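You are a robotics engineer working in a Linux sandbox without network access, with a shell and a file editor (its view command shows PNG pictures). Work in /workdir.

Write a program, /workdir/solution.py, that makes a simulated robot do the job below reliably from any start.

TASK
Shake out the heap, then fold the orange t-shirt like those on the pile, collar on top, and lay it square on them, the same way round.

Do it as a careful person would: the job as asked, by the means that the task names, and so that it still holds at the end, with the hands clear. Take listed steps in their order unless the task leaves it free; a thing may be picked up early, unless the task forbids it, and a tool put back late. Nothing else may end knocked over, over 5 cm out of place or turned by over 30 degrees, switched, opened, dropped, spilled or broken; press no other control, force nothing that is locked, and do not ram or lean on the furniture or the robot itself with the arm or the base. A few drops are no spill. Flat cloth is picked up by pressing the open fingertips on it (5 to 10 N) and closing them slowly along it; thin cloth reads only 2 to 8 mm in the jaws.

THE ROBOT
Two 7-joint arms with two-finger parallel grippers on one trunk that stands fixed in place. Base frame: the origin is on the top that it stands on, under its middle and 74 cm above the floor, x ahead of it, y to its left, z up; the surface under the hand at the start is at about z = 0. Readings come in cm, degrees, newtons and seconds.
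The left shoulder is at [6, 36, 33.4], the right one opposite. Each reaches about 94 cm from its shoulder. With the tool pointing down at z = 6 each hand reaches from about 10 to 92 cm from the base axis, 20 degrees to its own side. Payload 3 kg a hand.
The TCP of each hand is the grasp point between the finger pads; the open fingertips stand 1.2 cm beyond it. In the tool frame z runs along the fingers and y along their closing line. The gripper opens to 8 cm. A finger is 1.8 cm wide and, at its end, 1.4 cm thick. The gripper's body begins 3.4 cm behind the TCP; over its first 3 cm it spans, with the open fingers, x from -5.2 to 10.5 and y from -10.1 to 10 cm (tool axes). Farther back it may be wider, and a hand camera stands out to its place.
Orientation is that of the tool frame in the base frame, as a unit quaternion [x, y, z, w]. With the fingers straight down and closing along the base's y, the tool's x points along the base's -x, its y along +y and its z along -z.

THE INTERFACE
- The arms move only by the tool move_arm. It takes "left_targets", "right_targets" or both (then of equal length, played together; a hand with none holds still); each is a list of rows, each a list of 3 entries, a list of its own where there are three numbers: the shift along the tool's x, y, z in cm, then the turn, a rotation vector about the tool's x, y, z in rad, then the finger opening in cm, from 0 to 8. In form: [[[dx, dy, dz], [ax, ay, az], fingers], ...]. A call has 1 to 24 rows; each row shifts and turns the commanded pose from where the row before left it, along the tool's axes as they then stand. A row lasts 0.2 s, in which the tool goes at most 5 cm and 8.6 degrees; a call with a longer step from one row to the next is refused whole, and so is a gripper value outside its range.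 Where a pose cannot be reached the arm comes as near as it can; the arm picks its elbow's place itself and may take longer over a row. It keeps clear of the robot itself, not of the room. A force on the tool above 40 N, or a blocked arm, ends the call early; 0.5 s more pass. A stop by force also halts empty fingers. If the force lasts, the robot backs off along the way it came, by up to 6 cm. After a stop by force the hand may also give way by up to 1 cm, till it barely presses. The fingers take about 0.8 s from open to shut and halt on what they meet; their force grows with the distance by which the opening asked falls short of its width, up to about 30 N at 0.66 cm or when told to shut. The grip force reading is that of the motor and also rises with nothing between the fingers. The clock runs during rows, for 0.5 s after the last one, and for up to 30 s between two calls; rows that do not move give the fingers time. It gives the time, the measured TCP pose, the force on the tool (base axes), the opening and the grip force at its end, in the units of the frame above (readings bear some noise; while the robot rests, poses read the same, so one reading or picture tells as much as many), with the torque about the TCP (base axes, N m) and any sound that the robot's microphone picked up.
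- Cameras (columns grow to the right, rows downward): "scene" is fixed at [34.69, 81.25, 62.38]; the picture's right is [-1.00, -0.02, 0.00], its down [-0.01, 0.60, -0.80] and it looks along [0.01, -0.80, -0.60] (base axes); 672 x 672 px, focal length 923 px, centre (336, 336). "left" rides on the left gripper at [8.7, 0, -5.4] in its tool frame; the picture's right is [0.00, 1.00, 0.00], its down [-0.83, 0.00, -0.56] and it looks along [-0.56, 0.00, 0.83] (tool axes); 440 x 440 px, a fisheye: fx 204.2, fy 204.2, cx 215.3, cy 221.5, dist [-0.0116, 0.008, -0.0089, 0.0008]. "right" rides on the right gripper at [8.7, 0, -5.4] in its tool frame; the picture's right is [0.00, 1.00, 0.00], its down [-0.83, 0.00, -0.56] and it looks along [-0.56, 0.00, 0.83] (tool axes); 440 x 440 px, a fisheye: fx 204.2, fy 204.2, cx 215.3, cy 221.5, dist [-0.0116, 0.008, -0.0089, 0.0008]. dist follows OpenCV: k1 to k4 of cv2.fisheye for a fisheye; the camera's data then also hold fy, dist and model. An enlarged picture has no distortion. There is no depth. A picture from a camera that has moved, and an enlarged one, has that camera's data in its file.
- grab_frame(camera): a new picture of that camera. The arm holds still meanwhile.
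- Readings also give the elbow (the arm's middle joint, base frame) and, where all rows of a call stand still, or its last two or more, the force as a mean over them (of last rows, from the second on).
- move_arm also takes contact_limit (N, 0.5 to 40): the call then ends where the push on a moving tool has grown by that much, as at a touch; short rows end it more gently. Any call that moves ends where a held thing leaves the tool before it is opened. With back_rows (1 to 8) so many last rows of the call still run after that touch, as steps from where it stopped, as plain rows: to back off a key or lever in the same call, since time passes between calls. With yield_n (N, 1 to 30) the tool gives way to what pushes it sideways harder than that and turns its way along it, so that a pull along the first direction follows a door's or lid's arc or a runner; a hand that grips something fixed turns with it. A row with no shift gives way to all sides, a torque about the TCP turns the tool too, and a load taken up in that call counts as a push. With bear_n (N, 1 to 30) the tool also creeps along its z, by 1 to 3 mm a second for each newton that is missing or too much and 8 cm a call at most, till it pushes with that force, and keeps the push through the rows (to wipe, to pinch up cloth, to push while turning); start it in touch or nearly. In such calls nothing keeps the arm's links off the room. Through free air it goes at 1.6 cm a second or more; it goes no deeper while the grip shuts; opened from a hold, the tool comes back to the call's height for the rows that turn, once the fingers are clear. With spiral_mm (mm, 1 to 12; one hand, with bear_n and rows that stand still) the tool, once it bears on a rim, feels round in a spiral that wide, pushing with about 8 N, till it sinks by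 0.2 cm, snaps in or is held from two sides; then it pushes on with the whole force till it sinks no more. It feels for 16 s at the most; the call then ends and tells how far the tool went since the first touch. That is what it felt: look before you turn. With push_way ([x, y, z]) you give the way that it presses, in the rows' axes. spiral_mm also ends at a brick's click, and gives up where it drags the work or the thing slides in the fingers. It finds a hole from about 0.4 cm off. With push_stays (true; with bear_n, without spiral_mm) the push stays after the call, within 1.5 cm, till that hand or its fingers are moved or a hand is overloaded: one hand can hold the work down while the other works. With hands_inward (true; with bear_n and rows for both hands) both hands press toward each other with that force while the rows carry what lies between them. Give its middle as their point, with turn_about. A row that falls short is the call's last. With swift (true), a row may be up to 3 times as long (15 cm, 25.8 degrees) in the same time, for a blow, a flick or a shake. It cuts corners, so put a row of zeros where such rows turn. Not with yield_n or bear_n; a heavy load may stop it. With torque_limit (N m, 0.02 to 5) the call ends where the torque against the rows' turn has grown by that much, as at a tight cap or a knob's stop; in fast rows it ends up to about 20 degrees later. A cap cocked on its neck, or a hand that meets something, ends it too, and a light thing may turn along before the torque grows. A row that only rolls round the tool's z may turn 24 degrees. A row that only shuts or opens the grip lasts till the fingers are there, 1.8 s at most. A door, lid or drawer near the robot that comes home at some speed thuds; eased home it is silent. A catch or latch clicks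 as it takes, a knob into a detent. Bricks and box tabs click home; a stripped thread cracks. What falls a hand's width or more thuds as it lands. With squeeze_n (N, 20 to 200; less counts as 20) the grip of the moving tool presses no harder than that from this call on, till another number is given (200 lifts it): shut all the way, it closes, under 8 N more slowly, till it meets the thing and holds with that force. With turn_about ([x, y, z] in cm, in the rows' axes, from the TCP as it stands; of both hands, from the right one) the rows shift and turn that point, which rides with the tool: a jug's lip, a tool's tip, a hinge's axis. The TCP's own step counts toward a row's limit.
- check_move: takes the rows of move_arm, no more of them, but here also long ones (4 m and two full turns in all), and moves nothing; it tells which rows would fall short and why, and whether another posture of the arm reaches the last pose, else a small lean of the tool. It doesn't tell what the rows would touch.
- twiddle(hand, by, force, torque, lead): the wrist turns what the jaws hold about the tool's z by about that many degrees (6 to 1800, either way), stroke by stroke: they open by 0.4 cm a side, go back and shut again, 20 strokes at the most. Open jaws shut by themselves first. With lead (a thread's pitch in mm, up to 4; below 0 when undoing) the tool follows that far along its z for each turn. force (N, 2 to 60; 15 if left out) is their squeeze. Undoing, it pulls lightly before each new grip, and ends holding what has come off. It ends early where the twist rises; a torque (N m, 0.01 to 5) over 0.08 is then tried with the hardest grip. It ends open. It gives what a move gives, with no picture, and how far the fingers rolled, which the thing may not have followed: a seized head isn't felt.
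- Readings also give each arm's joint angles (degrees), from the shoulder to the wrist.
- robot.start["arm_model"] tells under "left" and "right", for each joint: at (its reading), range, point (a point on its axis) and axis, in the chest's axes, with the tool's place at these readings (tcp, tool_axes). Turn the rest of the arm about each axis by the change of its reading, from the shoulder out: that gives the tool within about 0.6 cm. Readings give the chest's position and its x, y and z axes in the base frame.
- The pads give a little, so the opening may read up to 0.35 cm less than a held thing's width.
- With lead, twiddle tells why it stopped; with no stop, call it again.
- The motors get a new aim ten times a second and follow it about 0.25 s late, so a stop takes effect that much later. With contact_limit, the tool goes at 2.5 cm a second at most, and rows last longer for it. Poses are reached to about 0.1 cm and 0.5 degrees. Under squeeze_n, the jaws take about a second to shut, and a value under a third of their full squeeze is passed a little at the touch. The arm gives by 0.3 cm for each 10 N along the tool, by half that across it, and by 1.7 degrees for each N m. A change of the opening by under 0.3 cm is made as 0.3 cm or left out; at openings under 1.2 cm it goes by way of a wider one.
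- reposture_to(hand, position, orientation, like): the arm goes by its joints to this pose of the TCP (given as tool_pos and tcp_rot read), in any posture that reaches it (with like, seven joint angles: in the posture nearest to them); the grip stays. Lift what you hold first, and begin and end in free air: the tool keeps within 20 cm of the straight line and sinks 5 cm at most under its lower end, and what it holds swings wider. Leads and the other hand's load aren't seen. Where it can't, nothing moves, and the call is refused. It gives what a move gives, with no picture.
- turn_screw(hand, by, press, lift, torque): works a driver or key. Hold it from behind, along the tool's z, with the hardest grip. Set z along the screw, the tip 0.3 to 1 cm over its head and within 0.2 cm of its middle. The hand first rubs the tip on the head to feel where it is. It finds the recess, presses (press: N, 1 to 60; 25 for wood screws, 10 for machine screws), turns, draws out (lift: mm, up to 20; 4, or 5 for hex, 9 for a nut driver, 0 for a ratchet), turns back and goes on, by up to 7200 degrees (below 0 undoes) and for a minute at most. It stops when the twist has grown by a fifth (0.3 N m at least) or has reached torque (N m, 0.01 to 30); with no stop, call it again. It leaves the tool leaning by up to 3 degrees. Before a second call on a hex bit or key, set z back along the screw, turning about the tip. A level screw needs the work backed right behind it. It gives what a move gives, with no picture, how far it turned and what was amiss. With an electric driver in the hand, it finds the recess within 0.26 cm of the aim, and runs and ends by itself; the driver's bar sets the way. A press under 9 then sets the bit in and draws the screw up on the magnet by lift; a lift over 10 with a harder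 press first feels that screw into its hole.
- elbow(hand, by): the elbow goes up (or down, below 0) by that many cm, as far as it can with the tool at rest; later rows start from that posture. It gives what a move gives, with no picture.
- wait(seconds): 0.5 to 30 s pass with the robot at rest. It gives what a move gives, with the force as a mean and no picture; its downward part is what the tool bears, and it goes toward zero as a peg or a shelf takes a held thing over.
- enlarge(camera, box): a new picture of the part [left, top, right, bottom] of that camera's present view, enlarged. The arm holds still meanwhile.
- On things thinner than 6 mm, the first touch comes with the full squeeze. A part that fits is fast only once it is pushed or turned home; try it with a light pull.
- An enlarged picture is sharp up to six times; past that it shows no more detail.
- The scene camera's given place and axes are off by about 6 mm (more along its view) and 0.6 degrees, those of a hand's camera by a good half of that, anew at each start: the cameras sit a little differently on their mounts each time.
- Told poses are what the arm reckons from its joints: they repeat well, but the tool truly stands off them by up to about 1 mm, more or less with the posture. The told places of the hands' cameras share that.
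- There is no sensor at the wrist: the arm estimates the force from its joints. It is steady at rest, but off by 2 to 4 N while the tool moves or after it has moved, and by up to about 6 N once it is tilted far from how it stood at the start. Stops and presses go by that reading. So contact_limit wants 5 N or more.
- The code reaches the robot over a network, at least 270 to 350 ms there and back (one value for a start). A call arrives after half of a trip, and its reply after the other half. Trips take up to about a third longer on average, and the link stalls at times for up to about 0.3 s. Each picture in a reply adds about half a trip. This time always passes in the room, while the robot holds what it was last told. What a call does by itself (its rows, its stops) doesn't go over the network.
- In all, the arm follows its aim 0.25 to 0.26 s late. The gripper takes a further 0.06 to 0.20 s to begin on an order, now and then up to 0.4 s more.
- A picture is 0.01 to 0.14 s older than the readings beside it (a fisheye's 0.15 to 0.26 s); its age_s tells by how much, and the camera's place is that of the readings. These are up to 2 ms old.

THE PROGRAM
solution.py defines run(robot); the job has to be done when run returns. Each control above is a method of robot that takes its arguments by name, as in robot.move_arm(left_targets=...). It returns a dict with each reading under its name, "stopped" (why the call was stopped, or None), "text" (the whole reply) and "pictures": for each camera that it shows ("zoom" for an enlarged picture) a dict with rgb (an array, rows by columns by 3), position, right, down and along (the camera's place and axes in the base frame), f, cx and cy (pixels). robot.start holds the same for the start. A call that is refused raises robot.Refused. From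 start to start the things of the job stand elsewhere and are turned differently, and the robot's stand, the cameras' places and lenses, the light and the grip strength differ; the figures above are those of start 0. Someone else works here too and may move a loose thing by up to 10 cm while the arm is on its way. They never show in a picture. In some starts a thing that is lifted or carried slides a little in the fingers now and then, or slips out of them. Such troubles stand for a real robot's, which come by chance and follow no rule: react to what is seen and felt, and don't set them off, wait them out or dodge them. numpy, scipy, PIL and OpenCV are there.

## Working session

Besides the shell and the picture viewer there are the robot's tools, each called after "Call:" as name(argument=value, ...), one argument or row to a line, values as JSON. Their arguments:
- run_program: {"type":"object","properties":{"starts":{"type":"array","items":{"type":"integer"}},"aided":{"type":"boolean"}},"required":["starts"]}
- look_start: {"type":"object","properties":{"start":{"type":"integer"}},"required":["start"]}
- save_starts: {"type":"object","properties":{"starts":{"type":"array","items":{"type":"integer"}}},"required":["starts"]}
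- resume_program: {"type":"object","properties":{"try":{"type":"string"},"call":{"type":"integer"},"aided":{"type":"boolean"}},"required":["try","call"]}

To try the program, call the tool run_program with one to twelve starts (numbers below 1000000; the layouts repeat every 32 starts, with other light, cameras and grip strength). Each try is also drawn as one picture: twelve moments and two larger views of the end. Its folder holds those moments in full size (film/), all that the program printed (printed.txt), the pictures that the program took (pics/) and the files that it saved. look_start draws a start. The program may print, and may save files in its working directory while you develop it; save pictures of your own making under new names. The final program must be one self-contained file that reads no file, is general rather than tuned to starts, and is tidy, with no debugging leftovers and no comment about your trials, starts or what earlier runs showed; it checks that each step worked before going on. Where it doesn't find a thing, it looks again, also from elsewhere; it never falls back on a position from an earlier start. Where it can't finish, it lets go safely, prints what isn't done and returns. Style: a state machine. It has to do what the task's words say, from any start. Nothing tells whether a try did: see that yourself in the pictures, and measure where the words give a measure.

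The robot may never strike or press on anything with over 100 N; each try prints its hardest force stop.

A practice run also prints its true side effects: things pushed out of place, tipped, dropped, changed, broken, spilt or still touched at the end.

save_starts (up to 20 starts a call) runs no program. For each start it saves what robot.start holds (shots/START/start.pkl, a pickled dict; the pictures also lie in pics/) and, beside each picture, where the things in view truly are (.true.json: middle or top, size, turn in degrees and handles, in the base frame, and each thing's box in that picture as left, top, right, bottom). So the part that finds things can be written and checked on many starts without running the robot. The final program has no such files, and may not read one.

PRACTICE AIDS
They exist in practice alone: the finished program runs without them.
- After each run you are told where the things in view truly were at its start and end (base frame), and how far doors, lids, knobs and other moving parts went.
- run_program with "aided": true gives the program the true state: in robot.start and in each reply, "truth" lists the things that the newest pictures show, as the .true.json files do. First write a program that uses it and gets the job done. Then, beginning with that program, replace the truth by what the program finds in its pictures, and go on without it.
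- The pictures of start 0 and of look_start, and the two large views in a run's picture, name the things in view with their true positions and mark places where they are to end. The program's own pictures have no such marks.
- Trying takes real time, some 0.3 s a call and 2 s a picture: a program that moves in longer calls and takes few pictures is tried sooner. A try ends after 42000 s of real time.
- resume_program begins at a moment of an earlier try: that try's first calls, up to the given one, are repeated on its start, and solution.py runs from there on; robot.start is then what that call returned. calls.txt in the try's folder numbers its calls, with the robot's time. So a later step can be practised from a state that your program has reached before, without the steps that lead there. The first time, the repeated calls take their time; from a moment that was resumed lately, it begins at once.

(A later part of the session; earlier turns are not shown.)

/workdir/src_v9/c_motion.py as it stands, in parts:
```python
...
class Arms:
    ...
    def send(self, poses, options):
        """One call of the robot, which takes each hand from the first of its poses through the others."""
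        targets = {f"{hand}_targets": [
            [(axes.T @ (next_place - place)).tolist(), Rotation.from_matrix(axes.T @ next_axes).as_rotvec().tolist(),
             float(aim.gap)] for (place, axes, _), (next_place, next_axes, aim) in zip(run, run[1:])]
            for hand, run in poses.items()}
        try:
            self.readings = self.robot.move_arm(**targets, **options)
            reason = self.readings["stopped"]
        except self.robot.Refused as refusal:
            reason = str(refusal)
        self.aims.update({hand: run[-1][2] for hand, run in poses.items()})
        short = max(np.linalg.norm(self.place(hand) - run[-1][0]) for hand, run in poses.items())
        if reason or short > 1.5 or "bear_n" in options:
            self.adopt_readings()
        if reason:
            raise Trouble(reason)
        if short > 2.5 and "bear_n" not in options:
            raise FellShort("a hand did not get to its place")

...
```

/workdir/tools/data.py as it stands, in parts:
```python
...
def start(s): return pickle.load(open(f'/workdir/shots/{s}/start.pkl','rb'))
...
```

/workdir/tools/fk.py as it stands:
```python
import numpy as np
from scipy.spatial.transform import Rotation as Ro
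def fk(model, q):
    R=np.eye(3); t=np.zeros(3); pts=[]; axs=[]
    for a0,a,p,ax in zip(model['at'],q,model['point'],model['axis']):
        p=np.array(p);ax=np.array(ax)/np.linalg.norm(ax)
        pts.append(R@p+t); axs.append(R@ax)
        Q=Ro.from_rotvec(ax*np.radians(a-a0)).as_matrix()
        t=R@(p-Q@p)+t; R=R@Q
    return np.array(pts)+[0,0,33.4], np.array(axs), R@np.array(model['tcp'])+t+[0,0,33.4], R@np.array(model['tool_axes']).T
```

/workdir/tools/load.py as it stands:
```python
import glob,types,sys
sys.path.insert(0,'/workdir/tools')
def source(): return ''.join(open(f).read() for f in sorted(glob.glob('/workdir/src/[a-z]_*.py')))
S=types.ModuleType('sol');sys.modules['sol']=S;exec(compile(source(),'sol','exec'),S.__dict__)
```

```bash
cd /workdir && awk '$1>=34' runs/030_start523/log.txt | cut -c1-330 | sed 's/move_arm/mv/' | head -64; cat runs/030_start523/notes.txt | cut -c1-200 | sed -n 8,30p
```

```text
36 spread_out elbow t=79.7 n=0 L(34.1,-0.0,37.9) g7.97 F(-1.3,-0.8,0.5) J(26,-14,21,125,13,76,42) R(36.1,-28.9,37.9) g8.01 F(0.4,-0.1,-0.7) J(-6,-36,14,142,9,88,3)  
37 spread_out mv t=82.3 n=8 L(35.3,18.2,13.0) g3.47 F(2.0,0.2,2.1) J(19,-8,13,164,10,29,26) R(36.4,-11.3,13.1) g3.5 F(0.1,-0.2,1.0) J(-3,-2,42,155,8,30,30)  
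38 spread_out reposture_to t=84.6 n=0 L(35.3,18.2,13.1) g3.47 F(1.8,0.8,0.8) J(18,-9,14,164,9,29,26) R(36.4,-11.3,13.1) g3.5 F(0.0,-0.3,0.6) J(15,-2,24,155,7,30,30)  
39 spread_out mv t=86.5 n=5 L(35.6,18.1,2.5) g3.47 F(-0.7,-1.2,2.1) J(19,16,11,158,8,15,24) R(36.7,-11.3,2.4) g3.5 F(-0.2,0.0,-0.1) J(17,21,18,150,-3,19,35)  
40 spread_out mv t=88.8 n=7 L(35.5,18.1,1.6) g3.47 F(-0.4,0.8,2.5) J(19,18,11,157,8,14,24) R(36.6,-11.2,1.5) g3.5 F(0.1,-0.3,6.8) J(17,23,18,150,-4,17,35)  
41 spread_out mv t=91.2 n=8 L(35.4,16.5,1.6) g0.34 F(-0.7,-0.3,3.3) J(22,18,10,156,7,14,27) R(36.4,-9.7,1.6) g0.37 F(1.1,-1.4,3.5) J(19,23,17,148,-4,18,36)  
42 spread_out mv t=94.9 n=13 L(29.1,13.7,51.1) g0.34 F(0.0,-1.9,-0.9) J(33,-42,7,130,5,92,38) R(29.0,-13.3,51.0) g0.36 F(-0.3,-0.1,0.1) J(22,-43,14,130,10,92,33)  
43 spread_out mv t=97.4 n=8 L(29.0,13.4,51.1) g0.34 F(0.8,-0.1,2.7) J(32,-42,8,130,5,92,38) R(29.0,-13.5,51.1) g0.36 F(-0.4,0.2,-0.7) J(22,-43,15,130,10,93,33)  
44 spread_out mv t=100.7 n=12 L(7.0,13.5,39.2) g0.34 F(-0.4,-0.3,2.6) J(46,-69,21,156,28,97,54) R(7.0,-13.5,39.2) g0.36 F(0.2,0.3,-0.6) J(37,-72,25,156,31,101,48)  
45 spread_out mv t=104.0 n=8 L(46.4,13.5,2.5) g0.32 F(0.0,-0.7,1.6) J(17,26,15,137,-76,35,101) R(46.3,-13.5,2.5) g0.36 F(-1.8,-0.3,1.1) J(1,29,28,138,-85,35,105)  
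46 spread_out mv t=106.6 n=7 L(44.9,12.6,6.4) g3.03 F(-0.3,15.4,1.8) J(16,19,18,141,-70,34,97) R(44.8,-12.9,6.5) g2.96 F(-0.6,-15.1,1.6) J(-1,20,32,143,-78,32,100)  
47 spread_out mv t=108.1 n=3 L(44.9,11.8,12.6) g3.03 F(0.8,1.9,-1.3) J(14,8,21,144,-56,34,84) R(44.8,-12.2,12.6) g2.96 F(-1.2,-0.5,1.2) J(-19,9,47,149,-38,20,63)  
48 inspect_sides mv t=110.1 n=4 L(41.8,9.0,20.1) g4.44 F(0.7,-1.9,1.8) J(12,-4,27,144,-3,43,40) R(42.3,-17.4,20.1) g4.45 F(-1.4,0.1,0.4) J(-17,-16,46,153,18,40,14)  
49 inspect_sides reposture_to t=111.9 n=0 L(41.8,9.0,20.2) g4.44 F(-0.8,-0.8,1.6) J(38,-4,0,144,-6,43,42) R(42.4,-17.4,20.1) g4.45 F(-1.5,0.1,0.5) J(-17,-16,46,153,18,40,14)  
50 inspect_sides elbow t=113.6 n=0 L(41.8,9.0,20.2) g4.44 F(-1.0,-0.9,2.4) J(38,-4,0,144,-6,43,42) R(42.4,-17.4,20.1) g4.45 F(-1.0,0.1,0.4) J(5,-12,23,153,8,38,22)  
51 inspect_sides mv t=115.5 n=5 L(33.9,0.1,38.0) g8.01 F(1.0,0.3,2.1) J(43,-16,7,128,6,71,48) R(36.0,-28.9,38.0) g7.96 F(0.5,0.1,0.5) J(4,-43,7,149,6,79,8)  
54 spread_out mv t=120.2 n=9 L(45.8,14.7,12.8) g3.5 F(2.7,0.4,1.9) J(27,6,3,148,-57,28,81) R(46.1,-15.4,13.0) g3.54 F(-1.5,1.8,1.3) J(-21,9,50,148,-74,33,94)  
55 spread_out mv t=122.3 n=6 L(45.2,14.6,2.8) g3.5 F(0.8,-1.4,-0.7) J(25,24,-2,142,-76,10,97) R(45.5,-15.2,2.7) g3.54 F(-1.6,-0.4,1.1) J(-21,32,41,141,-91,29,102)  
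56 spread_out mv t=124.5 n=7 L(45.5,14.7,1.8) g3.49 F(0.5,-1.2,4.7) J(25,26,-3,140,-79,9,100) R(45.7,-15.2,2.0) g3.54 F(-0.7,-0.2,1.2) J(-20,34,41,140,-92,29,102)  
57 spread_out mv t=127.0 n=8 L(45.6,13.1,1.8) g0.24 F(-0.3,-1.9,2.6) J(26,26,-1,139,-75,11,98) R(45.9,-13.6,1.8) g0.24 F(-1.1,-1.7,0.4) J(-18,35,41,138,-91,30,102)  
58 spread_out mv t=131.4 n=15 L(29.1,13.9,50.2) g0.24 F(-0.9,-1.6,-1.4) J(14,-46,19,131,14,93,28) R(28.9,-13.9,50.1) g0.24 F(-0.8,-0.5,0.2) J(-91,51,153,131,-21,96,69)  
59 spread_out mv t=133.9 n=8 L(29.0,13.8,50.2) g0.24 F(0.3,-0.6,0.1) J(14,-46,19,131,14,93,28) R(29.0,-13.7,50.2) g0.24 F(-0.4,0.0,-0.4) J(-91,50,153,130,-21,96,69)  
60 spread_out mv t=137.2 n=12 L(7.0,13.8,38.7) g0.24 F(0.0,-1.2,2.8) J(30,-72,30,154,32,106,44) R(7.1,-13.8,38.7) g0.24 F(0.3,-0.3,0.9) J(-71,65,159,157,-8,90,100)  
61 spread_out mv t=140.8 n=8 L(46.2,13.7,2.5) g0.24 F(-0.2,-0.5,-1.4) J(-88,-42,133,144,11,8,41) R(46.0,-13.8,2.4) g0.24 F(-2.1,-0.2,0.5) J(-94,-38,137,146,8,2,41)  
62 spread_out mv t=143.3 n=7 L(44.7,12.6,6.5) g3.03 F(0.3,10.6,0.4) J(-78,-36,124,148,10,13,42) R(44.5,-13.1,6.5) g3.04 F(-1.4,-9.4,1.6) J(-83,-32,127,150,7,7,41)  
63 spread_out mv t=144.9 n=4 L(44.7,12.1,12.5) g3.03 F(0.7,-1.4,-1.0) J(-64,-29,108,150,7,18,40) R(44.5,-12.5,12.5) g3.04 F(-0.3,0.9,-1.0) J(-92,-10,127,148,1,25,35)  
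64 inspect_sides elbow t=146.8 n=0 L(44.7,12.1,12.5) g3.03 F(1.6,-1.3,-0.7) J(-78,-16,115,149,-29,21,66) R(44.5,-12.6,12.5) g3.04 F(-0.2,1.0,-0.8) J(-93,-11,127,148,1,25,35)  
65 inspect_sides elbow t=148.0 n=0 L(44.7,12.1,12.5) g3.03 F(1.5,-1.5,-0.7) J(-78,-16,115,149,-29,21,66) R(44.5,-12.6,12.5) g3.04 F(-0.2,0.9,-0.8) J(-93,-11,127,148,1,25,35)  
66 inspect_sides mv t=149.9 n=4 L(41.8,9.1,20.1) g4.44 F(0.6,-1.6,1.9) J(-86,7,123,144,-14,44,48) R(42.1,-17.7,20.1) g4.44 F(-0.8,0.6,-0.4) J(-102,19,127,153,-23,41,44)  
67 inspect_sides mv t=151.6 n=4 L(35.9,1.8,34.5) g7.24 F(0.4,0.3,0.9) J(-83,21,135,132,-12,67,59) R(37.2,-26.8,34.4) g7.24 F(-0.9,-0.1,-0.2) J(-119,50,141,150,-26,78,42)  
68 inspect_sides elbow t=153.3 n=0 L(35.9,1.8,34.4) g7.24 F(1.0,-0.8,1.9) J(-83,21,134,132,-12,67,59) R(37.3,-26.8,34.4) g7.24 F(-1.0,-0.4,-0.5) J(-143,40,161,151,-10,73,26)  
69 inspect_sides mv t=154.9 n=1 L(34.4,-0.1,38.0) g8.01 F(-0.3,0.1,1.4) J(-82,22,137,128,-11,72,62) R(36.1,-29.1,38.0) g8.01 F(-0.2,0.5,0.2) J(-138,47,156,148,-15,81,29)  
70 inspect_sides elbow t=156.2 n=0 L(34.4,-0.1,38.0) g8.01 F(-0.6,0.2,1.2) J(-82,22,137,128,-11,72,62) R(36.1,-29.1,38.0) g8.01 F(0.4,0.7,0.1) J(-141,46,159,148,-13,80,27)  
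73 fold_side mv t=159.2 n=3 L(36.0,-7.0,38.0) g8.01 F(0.1,-1.8,0.7) J(-76,6,132,116,-0,72,56) R(36.0,-36.0,38.0) g8.01 F(-1.8,-1.1,0.2) J(-134,56,145,148,-26,87,28)  
74 fold_side reposture_to t=164.0 n=0 L(36.0,-7.0,38.0) g8.01 F(-0.3,-1.7,-0.2) J(50,-4,4,116,5,72,52) R(36.0,-36.0,38.0) g8.01 F(-1.9,-1.1,0.2) J(-134,56,145,148,-26,87,28)  
75 fold_side elbow t=165.7 n=0 L(36.0,-7.0,38.0) g8.01 F(-0.6,-1.2,0.5) J(50,-4,4,116,5,72,52) R(36.0,-36.0,38.0) g8.01 F(-1.3,-0.9,-0.2) J(-160,46,164,150,-11,81,12)  
76 fold_side mv t=168.2 n=4 L(36.0,5.8,38.0) g8.01 F(-1.3,-0.5,1.1) J(48,-19,-6,130,5,76,42) R(36.1,-23.2,38.0) g8.01 F(-1.4,-0.5,-0.6) J(-124,41,151,144,-13,83,38)  
77 fold_side elbow t=169.7 n=0 L(36.0,5.8,38.0) g8.01 F(-1.3,-0.4,1.1) J(48,-19,-6,130,5,76,42) R(36.1,-23.2,38.0) g8.01 F(-1.0,-0.2,0.1) J(-139,38,164,144,-5,81,30)  
78 fold_side mv t=172.2 n=4 L(36.1,22.9,38.1) g8.01 F(-1.0,-1.5,1.7) J(40,-37,-15,143,-4,82,29) R(36.1,-6.0,38.0) g8.01 F(-1.9,-1.3,0.0) J(-97,24,144,130,-7,76,52)  
79 fold_side mv t=174.4 n=3 L(36.1,35.9,38.2) g8.01 F(0.2,-1.6,0.6) J(32,-45,-25,146,-15,86,17) R(36.2,6.9,38.0) g8.01 F(-0.5,-0.6,-0.1) J(-84,3,137,113,6,75,52)  
80 fold_side elbow t=175.8 n=0 L(36.1,35.9,38.1) g8.01 F(-1.5,-2.9,0.0) J(18,-42,-14,146,-8,85,9) R(36.3,6.9,38.0) g8.01 F(-0.1,-0.6,-0.3) J(-84,3,137,113,6,75,52)  
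81 fold_side reposture_to t=181.4 n=0 L(36.1,35.9,38.1) g8.01 F(-1.3,-2.7,0.4) J(18,-42,-14,146,-8,85,9) R(36.3,6.9,38.0) g8.01 F(-0.3,0.4,-0.3) J(49,-2,3,113,8,75,50)  
82 fold_side mv t=188.3 n=11 L(45.6,14.4,12.9) g3.5 F(1.4,-1.9,0.7) J(134,-22,-106,146,-68,40,84) R(19.3,18.9,13.1) g3.5 F(0.6,-2.8,-0.2) J(62,19,15,129,122,18,-43)  
83 fold_side elbow t=189.5 n=0 L(45.6,14.4,12.9) g3.5 F(1.1,-0.9,0.7) J(139,-17,-111,146,-64,35,82) R(19.3,18.9,13.1) g3.5 F(0.6,-2.9,-0.2) J(62,19,15,129,122,18,-43)  
84 fold_side mv t=191.1 n=10 L(45.6,14.3,11.0) g3.5 F(0.4,-1.3,1.2) J(147,-20,-118,145,-73,39,91) R(19.3,19.0,9.9) g3.5 F(-0.3,-3.9,-0.2) J(78,23,-2,128,126,24,-44)  [('left hand out of reach, approached as far as the arm can', 'row 1 (row 1: the arm would meet the other arm; short by 1.1 cm and 2.0 degrees)')]
85 recover mv t=192.2 n=1 L(45.6,14.3,11.0) g3.5 F(0.3,-1.0,0.9) J(147,-20,-118,145,-73,39,91) R(19.3,18.9,10.8) g3.5 F(-0.9,-3.0,-0.4) J(78,22,-2,129,125,23,-43)  
86 recover mv t=194.7 n=7 L(45.6,14.3,11.0) g3.5 F(0.5,-0.7,0.6) J(147,-20,-118,145,-73,39,91) R(20.0,15.7,13.9) g2.91 F(1.1,-3.4,-0.3) J(76,14,-1,136,121,23,-40)  
87 recover mv t=196.7 n=5 L(45.6,14.3,11.0) g3.5 F(0.5,-0.5,0.5) J(147,-20,-118,145,-73,39,91) R(20.1,15.7,19.9) g2.91 F(-0.6,-1.6,0.2) J(131,20,-50,124,158,-7,-70)  
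88 inspect_sides elbow t=197.9 n=0 L(45.6,14.3,11.0) g3.5 F(1.7,-0.7,-0.2) J(150,-18,-121,145,-72,37,90) R(20.1,15.8,19.9) g2.91 F(-0.7,-1.5,0.6) J(132,20,-50,124,158,-7,-70)  
89 inspect_sides elbow t=199.1 n=0 L(45.6,14.3,11.0) g3.5 F(1.8,-0.6,-0.1) J(150,-18,-121,145,-72,37,90) R(20.1,15.8,19.9) g2.91 F(-0.7,-1.6,0.5) J(132,20,-50,124,158,-7,-70)  
90 inspect_sides mv t=200.9 n=4 L(43.6,11.9,17.2) g4.3 F(0.0,-1.1,-0.3) J(116,-21,-87,148,-42,37,64) R(22.6,8.3,23.0) g3.81 F(-2.2,-1.3,0.3) J(106,8,-26,126,150,-26,-74)  
91 inspect_sides elbow t=202.5 n=0 L(43.7,11.9,17.2) g4.3 F(0.9,-1.4,1.1) J(109,-9,-78,149,-24,30,51) R(22.6,8.3,22.9) g3.81 F(-2.2,-1.5,0.4) J(106,8,-26,126,150,-26,-75)  
92 inspect_sides elbow t=203.6 n=0 L(43.7,11.9,17.2) g4.3 F(1.0,-1.3,1.1) J(109,-9,-78,149,-24,30,51) R(22.6,8.3,22.9) g3.81 F(-2.2,-1.6,0.4) J(106,8,-26,126,150,-26,-75)  
93 inspect_sides mv t=206.5 n=4 L(41.7,9.6,21.4) g5.0 F(0.1,0.4,0.0) J(119,-39,-82,140,-43,59,67) R(24.1,4.3,24.4) g4.69 F(-1.5,-1.0,0.5) J(87,4,-15,125,165,-33,-96)  [('right hand out of reach, approached as far as the arm can', 'row 2 (row 2: joint 5, 6 at its end (1 is at the shoulder); short by 4.0 cm and 7.0 degrees)'
94 inspect_sides elbow t=207.8 n=0 L(41.7,9.6,21.4) g5.0 F(0.1,0.4,-0.1) J(119,-39,-82,140,-43,59,67) R(24.1,4.3,24.4) g4.69 F(-1.4,-1.0,0.5) J(87,4,-15,125,165,-33,-96)  [('left hand out of reach, approached as far as the arm can', 'row 1')]
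95 inspect_sides mv t=209.4 n=4 L(41.7,9.6,21.4) g5.8 F(0.8,0.6,1.7) J(119,-39,-82,141,-43,59,68) R(24.1,4.3,24.4) g5.51 F(-1.4,-0.9,0.5) J(87,4,-15,125,165,-33,-96)  [('right hand out of reach, approached as far as the arm can', 'row 1 (row 1: the arm would meet the other arm; short by 0.0 cm and 4.0 degrees)')]
96 inspect_sides elbow t=210.6 n=0 L(41.7,9.6,21.4) g5.8 F(0.7,0.7,1.6) J(119,-39,-82,141,-43,59,68) R(24.1,4.3,24.4) g5.51 F(-1.4,-1.0,0.5) J(87,4,-15,125,165,-33,-96)  [('left hand out of reach, approached as far as the arm can', 'row 1')]
97 inspect_sides mv t=212.2 n=4 L(41.7,9.6,21.4) g6.49 F(1.9,-0.6,1.2) J(119,-39,-82,140,-43,59,67) R(24.1,4.3,24.4) g6.31 F(-1.4,-0.9,0.5) J(87,4,-15,125,165,-33,-96)  [('right hand out of reach, approached as far as the arm can', 'row 1 (row 1: the arm would meet the other arm; short by 0.0 cm and 4.0 degrees)')]
98 inspect_sides elbow t=213.4 n=0 L(41.7,9.6,21.4) g6.49 F(1.9,-0.7,1.3) J(119,-39,-82,140,-43,59,67) R(24.1,4.3,24.4) g6.31 F(-1.3,-1.0,0.5) J(87,4,-15,125,165,-33,-96)  [('left hand out of reach, approached as far as the arm can', 'row 1')]
99 inspect_sides mv t=215.2 n=4 L(41.7,9.6,21.4) g7.0 F(1.9,-0.6,1.2) J(119,-39,-82,140,-43,59,67) R(24.1,4.3,24.4) g6.9 F(-1.4,-0.9,0.5) J(87,4,-15,125,165,-33,-96)  [('right hand out of reach, approached as far as the arm can', 'row 1 (row 1: joint 5, 6 at its end (1 is at the shoulder); short by 0.0 cm and 5.0 degrees)'
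100 inspect_sides elbow t=216.3 n=0 L(41.7,9.6,21.4) g7.0 F(2.0,-0.6,1.3) J(119,-39,-82,140,-43,59,67) R(24.1,4.3,24.4) g6.9 F(-1.4,-0.9,0.5) J(87,4,-15,125,165,-33,-96)  [('left hand out of reach, approached as far as the arm can', 'row 1')]
101 inspect_sides mv t=218.0 n=4 L(41.7,9.6,21.4) g7.29 F(2.0,-0.6,1.4) J(119,-39,-82,140,-43,59,67) R(24.1,4.3,24.4) g7.29 F(-1.4,-0.9,0.5) J(87,4,-15,125,165,-33,-96)  [('right hand out of reach, approached as far as the arm can', 'row 1 (row 1: joint 5, 6 at its end (1 is at the shoulder); short by 0.0 cm and 5.0 degree
102 inspect_sides elbow t=219.2 n=0 L(41.7,9.6,21.4) g7.29 F(1.9,-0.6,1.3) J(119,-39,-82,140,-43,59,67) R(24.1,4.3,24.4) g7.29 F(-1.4,-0.9,0.5) J(87,4,-15,125,165,-33,-96)  [('left hand out of reach, approached as far as the arm can', 'row 1')]
103 inspect_sides mv t=221.0 n=4 L(41.7,9.6,21.4) g7.6 F(0.9,-1.0,0.4) J(120,-41,-83,140,-44,60,69) R(24.1,4.3,24.4) g7.6 F(-1.4,-0.9,0.5) J(87,4,-15,125,165,-33,-96)  [('right hand out of reach, approached as far as the arm can', 'row 1 (row 1: joint 5, 6 at its end (1 is at the shoulder); short by 0.0 cm and 5.0 degrees)
       [ 31.7, -20.4]])
   open 0.37 top 5.4 neck [22.0, 3.5, 0.2]
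== shake_open call 22 t 41.4 real 695
== inspect call 31 t 70.6 real 1407
   hem Hem(middle=([39. ,  3.7]), up=([-1., -0.]), width=(31.63), error=(1.75))
   open 0.54 top 4.9 neck [17.9, -0.1, 0.2]
== spread_out call 35 t 76.1 real 1428
   spread Spread(top=([8.3, 0. ]), down=([1., 0.]), length=43.0, collar_shows=False)
== inspect_sides call 47 t 108.1 real 1926
   hem Hem(middle=([50.1, -0.3]), up=([-1.,  0.]), width=(32.19), error=(1.17))
   spread Spread(top=([9.7, 0. ]), down=([ 1., -0.]), length=40.44, collar_shows=False)
   over [array([36. , 16. , 13.4, 18.1]), array([36.1, 16.1, 13.5, 17.9])]
   open 0.86 top 4.5 neck [12.6, -1.5, 0.2]
== spread_out call 53 t 115.5 real 1947
   spread Spread(top=([9., 0.]), down=([1., 0.]), length=43.0, collar_shows=False)
== inspect_sides call 63 t 144.9 real 2435
   spread Spread(top=([6. , 0.1]), down=([1., 0.]), length=43.98, collar_shows=True)
   over [array([39.6, 15.1, 13.4, 19.8]), array([39.8, 15.5, 13.6, 18.8])]
   open 0.9 top 2.8 neck [7.9, -0.2, 0.2]
== fold_side call 72 t 156.2 real 2468
   TROUBLE a hand did not get to its place
== recover call 84 t 191.1 real 2562
== inspect_sides call 87 t 196.7 real 2575
```

```bash
cd /workdir && cat tools/armlog.py tools/replan.py; python3 - <<'E'
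import pickle,numpy as np
np.set_printoptions(precision=2,suppress=True,linewidth=200)
s=pickle.load(open('/workdir/shots/11/start.pkl','rb'))
for h in ('left','right'):
    m=s['arm_model'][h]
    for k,v in m.items(): print(h,k,np.array(v).tolist())
    print(s[h+'_elbow'],s[h+'_tool_pos'],s[h+'_joint angles'])
print(s['chest position'],s['chest axes'])
E
grep -h reposture runs/030_start5*/log.txt | wc -l;  grep -h " elbow " runs/030_start5*/log.txt | wc -l
```

```text
import re,glob,pickle,numpy as np,sys
sys.path.insert(0,'/workdir/tools')
from fk import fk
np.set_printoptions(precision=1,suppress=True,linewidth=220)
M=pickle.load(open('/workdir/shots/0/start.pkl','rb'))['arm_model']
def seg(a,b,c,d):
    s=np.linspace(0,1,25)[:,None];P=a+s*(b-a);Q=c+s*(d-c);D=np.linalg.norm(P[:,None]-Q[None],axis=2);i,j=np.unravel_index(D.argmin(),D.shape);return D.min(),i/24,j/24
def chain(h,q):
    q=list(q)+[0]*(7-len(q));p,a,t,R=fk(M[h],q);w7=t-20.7*R[:,2]
    return np.array([p[0],p[3],p[4],w7,t])
def swivel(h,c):
    S,E,W=c[:3];ax=(W-S)/np.linalg.norm(W-S);sp=E-S-ax*((E-S)@ax);up=np.array([0,0,1.])-ax*ax[2];up/=np.linalg.norm(up);l=np.cross(up,ax)
    return np.degrees(np.arctan2(sp@l,sp@up))*(1 if h=='left' else -1)   # >0 outward
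def read(run):
    for d in sorted(glob.glob(f'/workdir/runs/{run}_start*')):
        try: L=open(d+'/log.txt').read().split('\n')
        except: continue
        for l in L:
            J=re.findall(r'J\(([^)]*)\)',l)
            if len(J)==2 and 'L(' in l: yield d.split('start')[1],l,{h:[float(x) for x in j.split(',')] for h,j in zip(('left','right'),J)}
N='UFWH'
if __name__=='__main__':
    best={}
    for st,l,J in read(sys.argv[1]):
        c={h:chain(h,J[h]) for h in J}
        D={N[i]+N[j]:seg(*c['left'][i:i+2],*c['right'][j:j+2]) for i in range(4) for j in range(4)}
        bad='meet' in l or 'blocked' in l
        if bad: print(st,l.split()[0],l.split()[1],'sw %.0f %.0f'%(swivel('left',c['left']),swivel('right',c['right'])),c['left'][-1],c['right'][-1],' '.join('%s %.1f(%.1f,%.1f)'%(k,*v) for k,v in sorted(D.items(),key=lambda kv:kv[1][0])[:4]),'|',re.findall(r"(left|right) hand|short by ([\d.]+)|(blocked[^;]*)",l)[:2])
        else:
            for k,v in D.items(): best.setdefault(''.join(sorted(k)),[]).append((round(v[0],1),st,l.split()[0]))
    for k in best: print(k,sorted(best[k])[:5])
# replan.py RUNDIR CALL : run one state offline from a saved state with a kinematic stand-in robot; print the poses
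import sys,pickle,numpy as np
sys.path.insert(0,'/workdir/tools')
from load import S
from scipy.spatial.transform import Rotation as Rot
np.set_printoptions(precision=1,suppress=True,linewidth=200)
def thaw(v):
    if isinstance(v, dict): return {k: thaw(x) for k, x in v.items()}
    if isinstance(v, list): return [thaw(x) for x in v]
    if isinstance(v, tuple) and len(v) == 3 and isinstance(v[0], str) and v[0] == 'obj':
        o = object.__new__(getattr(S,v[1])); o.__dict__.update(thaw(v[2])); return o
    return v
class Bot:
    class Refused(Exception): pass
    def __init__(m,start,r): m.start=start;m.r=dict(r);m.show=True
    def move_arm(m,left_targets=None,right_targets=None,**k):
        r=dict(m.r);out=[]
        for h,rows in(('left',left_targets),('right',right_targets)):
            if not rows: continue
            p=np.array(r[h+'_tool_pos']);R=Rot.from_quat(r[h+'_tcp_rot'])
            for d,a,g in rows: p=p+R.apply(d);R=R*Rot.from_rotvec(a);r[h+'_finger_gap']=max(g,.3)
            r[h+'_tool_pos']=p.tolist();r[h+'_tcp_rot']=R.as_quat().tolist();r[h+'_elbow']=[0,0,99];M=R.as_matrix()
            out.append(f"{h[0]} {p} cam {S.bearing(M[:2,0]):.0f} lean {S.unit(-M[:2,2])*np.degrees(np.arccos(min(-M[2,2],1)))} g {g:.1f} n {len(rows)}")
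        if m.show: print('  ',' | '.join(out),k or '')
        r['stopped']=None;m.r=r;return r
    def elbow(m,**k): return m.r
    def reposture_to(m,**k): return m.r
def job_at(run,call):
    d=pickle.load(open(f'/workdir/runs/{run}/state{call}.pkl','rb'));r=d.pop('readings');job=S.Job(Bot(d.pop('start'),r));st=d.pop('state')
    job.arms.readings=r;job.arms.aims=thaw(d.pop('aims'));job.room.__dict__.update(thaw(d.pop('room')));job.__dict__.update(thaw(d));return job,st
if __name__=='__main__':
    job,st=job_at(sys.argv[1],sys.argv[2]);print(st);print(getattr(job,sys.argv[3] if len(sys.argv)>3 else st)())
left at [-2.52, -57.53, -11.52, 162.41, -10.04, 74.84, -6.11]
left range [[-164.0, 164.0], [-99.0, 99.0], [-164.0, 164.0], [6.0, 174.0], [-164.0, 164.0], [-33.0, 179.0], [-209.0, 119.0]]
left point [[6.0, 36.0, 0.0], [6.0, 36.0, 0.0], [-20.63, 34.83, 16.97], [-16.37, 36.66, 23.79], [22.44, 42.26, 21.57], [22.44, 42.26, 21.57], [31.19, 43.2, 10.87]]
left axis [[0.0, 0.0, -1.0], [-0.044, 0.999, 0.0], [0.8429, 0.0371, -0.5369], [-0.1502, 0.9742, -0.1684], [-0.9596, -0.1026, 0.2619], [-0.1064, 0.9943, -0.0002], [0.0004, 0.0003, 1.0]]
left slides [False, False, False, False, False, False, False]
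left tcp [31.18, 43.19, 0.87]
left tool_axes [[-1.0, 0.0, 0.0004], [0.0, 1.0, -0.0003], [-0.0004, -0.0003, -1.0]]
[-16.4, 36.71, 57.22] [31.21, 43.18, 34.27] [-2.5, -57.5, -11.5, 162.4, -10.0, 74.8, -6.1]
right at [45.05, 2.22, 4.87, 125.07, -0.21, 52.71, 50.01]
right range [[-164.0, 164.0], [-99.0, 99.0], [-164.0, 164.0], [6.0, 174.0], [-164.0, 164.0], [-33.0, 179.0], [-209.0, 119.0]]
right point [[6.0, -36.0, 0.0], [6.0, -36.0, 0.0], [6.86, -35.14, 31.58], [12.17, -28.83, 31.26], [35.02, -1.59, 14.57], [35.02, -1.59, 14.57], [40.67, 5.16, 3.87]]
right axis [[0.0, 0.0, 1.0], [-0.7078, 0.7065, 0.0], [0.0273, 0.0274, 0.9993], [-0.7651, 0.6439, 0.0033], [0.5108, 0.6101, -0.6057], [-0.7666, 0.6422, 0.0003], [-0.0001, 0.0004, -1.0]]
right slides [False, False, False, False, False, False, False]
right tcp [40.67, 5.16, -6.13]
right tool_axes [[-1.0, -0.0007, 0.0001], [-0.0007, 1.0, 0.0004], [-0.0001, 0.0004, -1.0]]
[12.19, -28.79, 64.72] [40.67, 5.15, 27.28] [45.1, 2.2, 4.9, 125.1, -0.2, 52.7, 50.0]
[0.01, -0.01, 33.4] [[1.0, -0.0004, 0.0], [0.0004, 1.0, 0.0], [0.0, 0.0, 1.0]]
79
84
```

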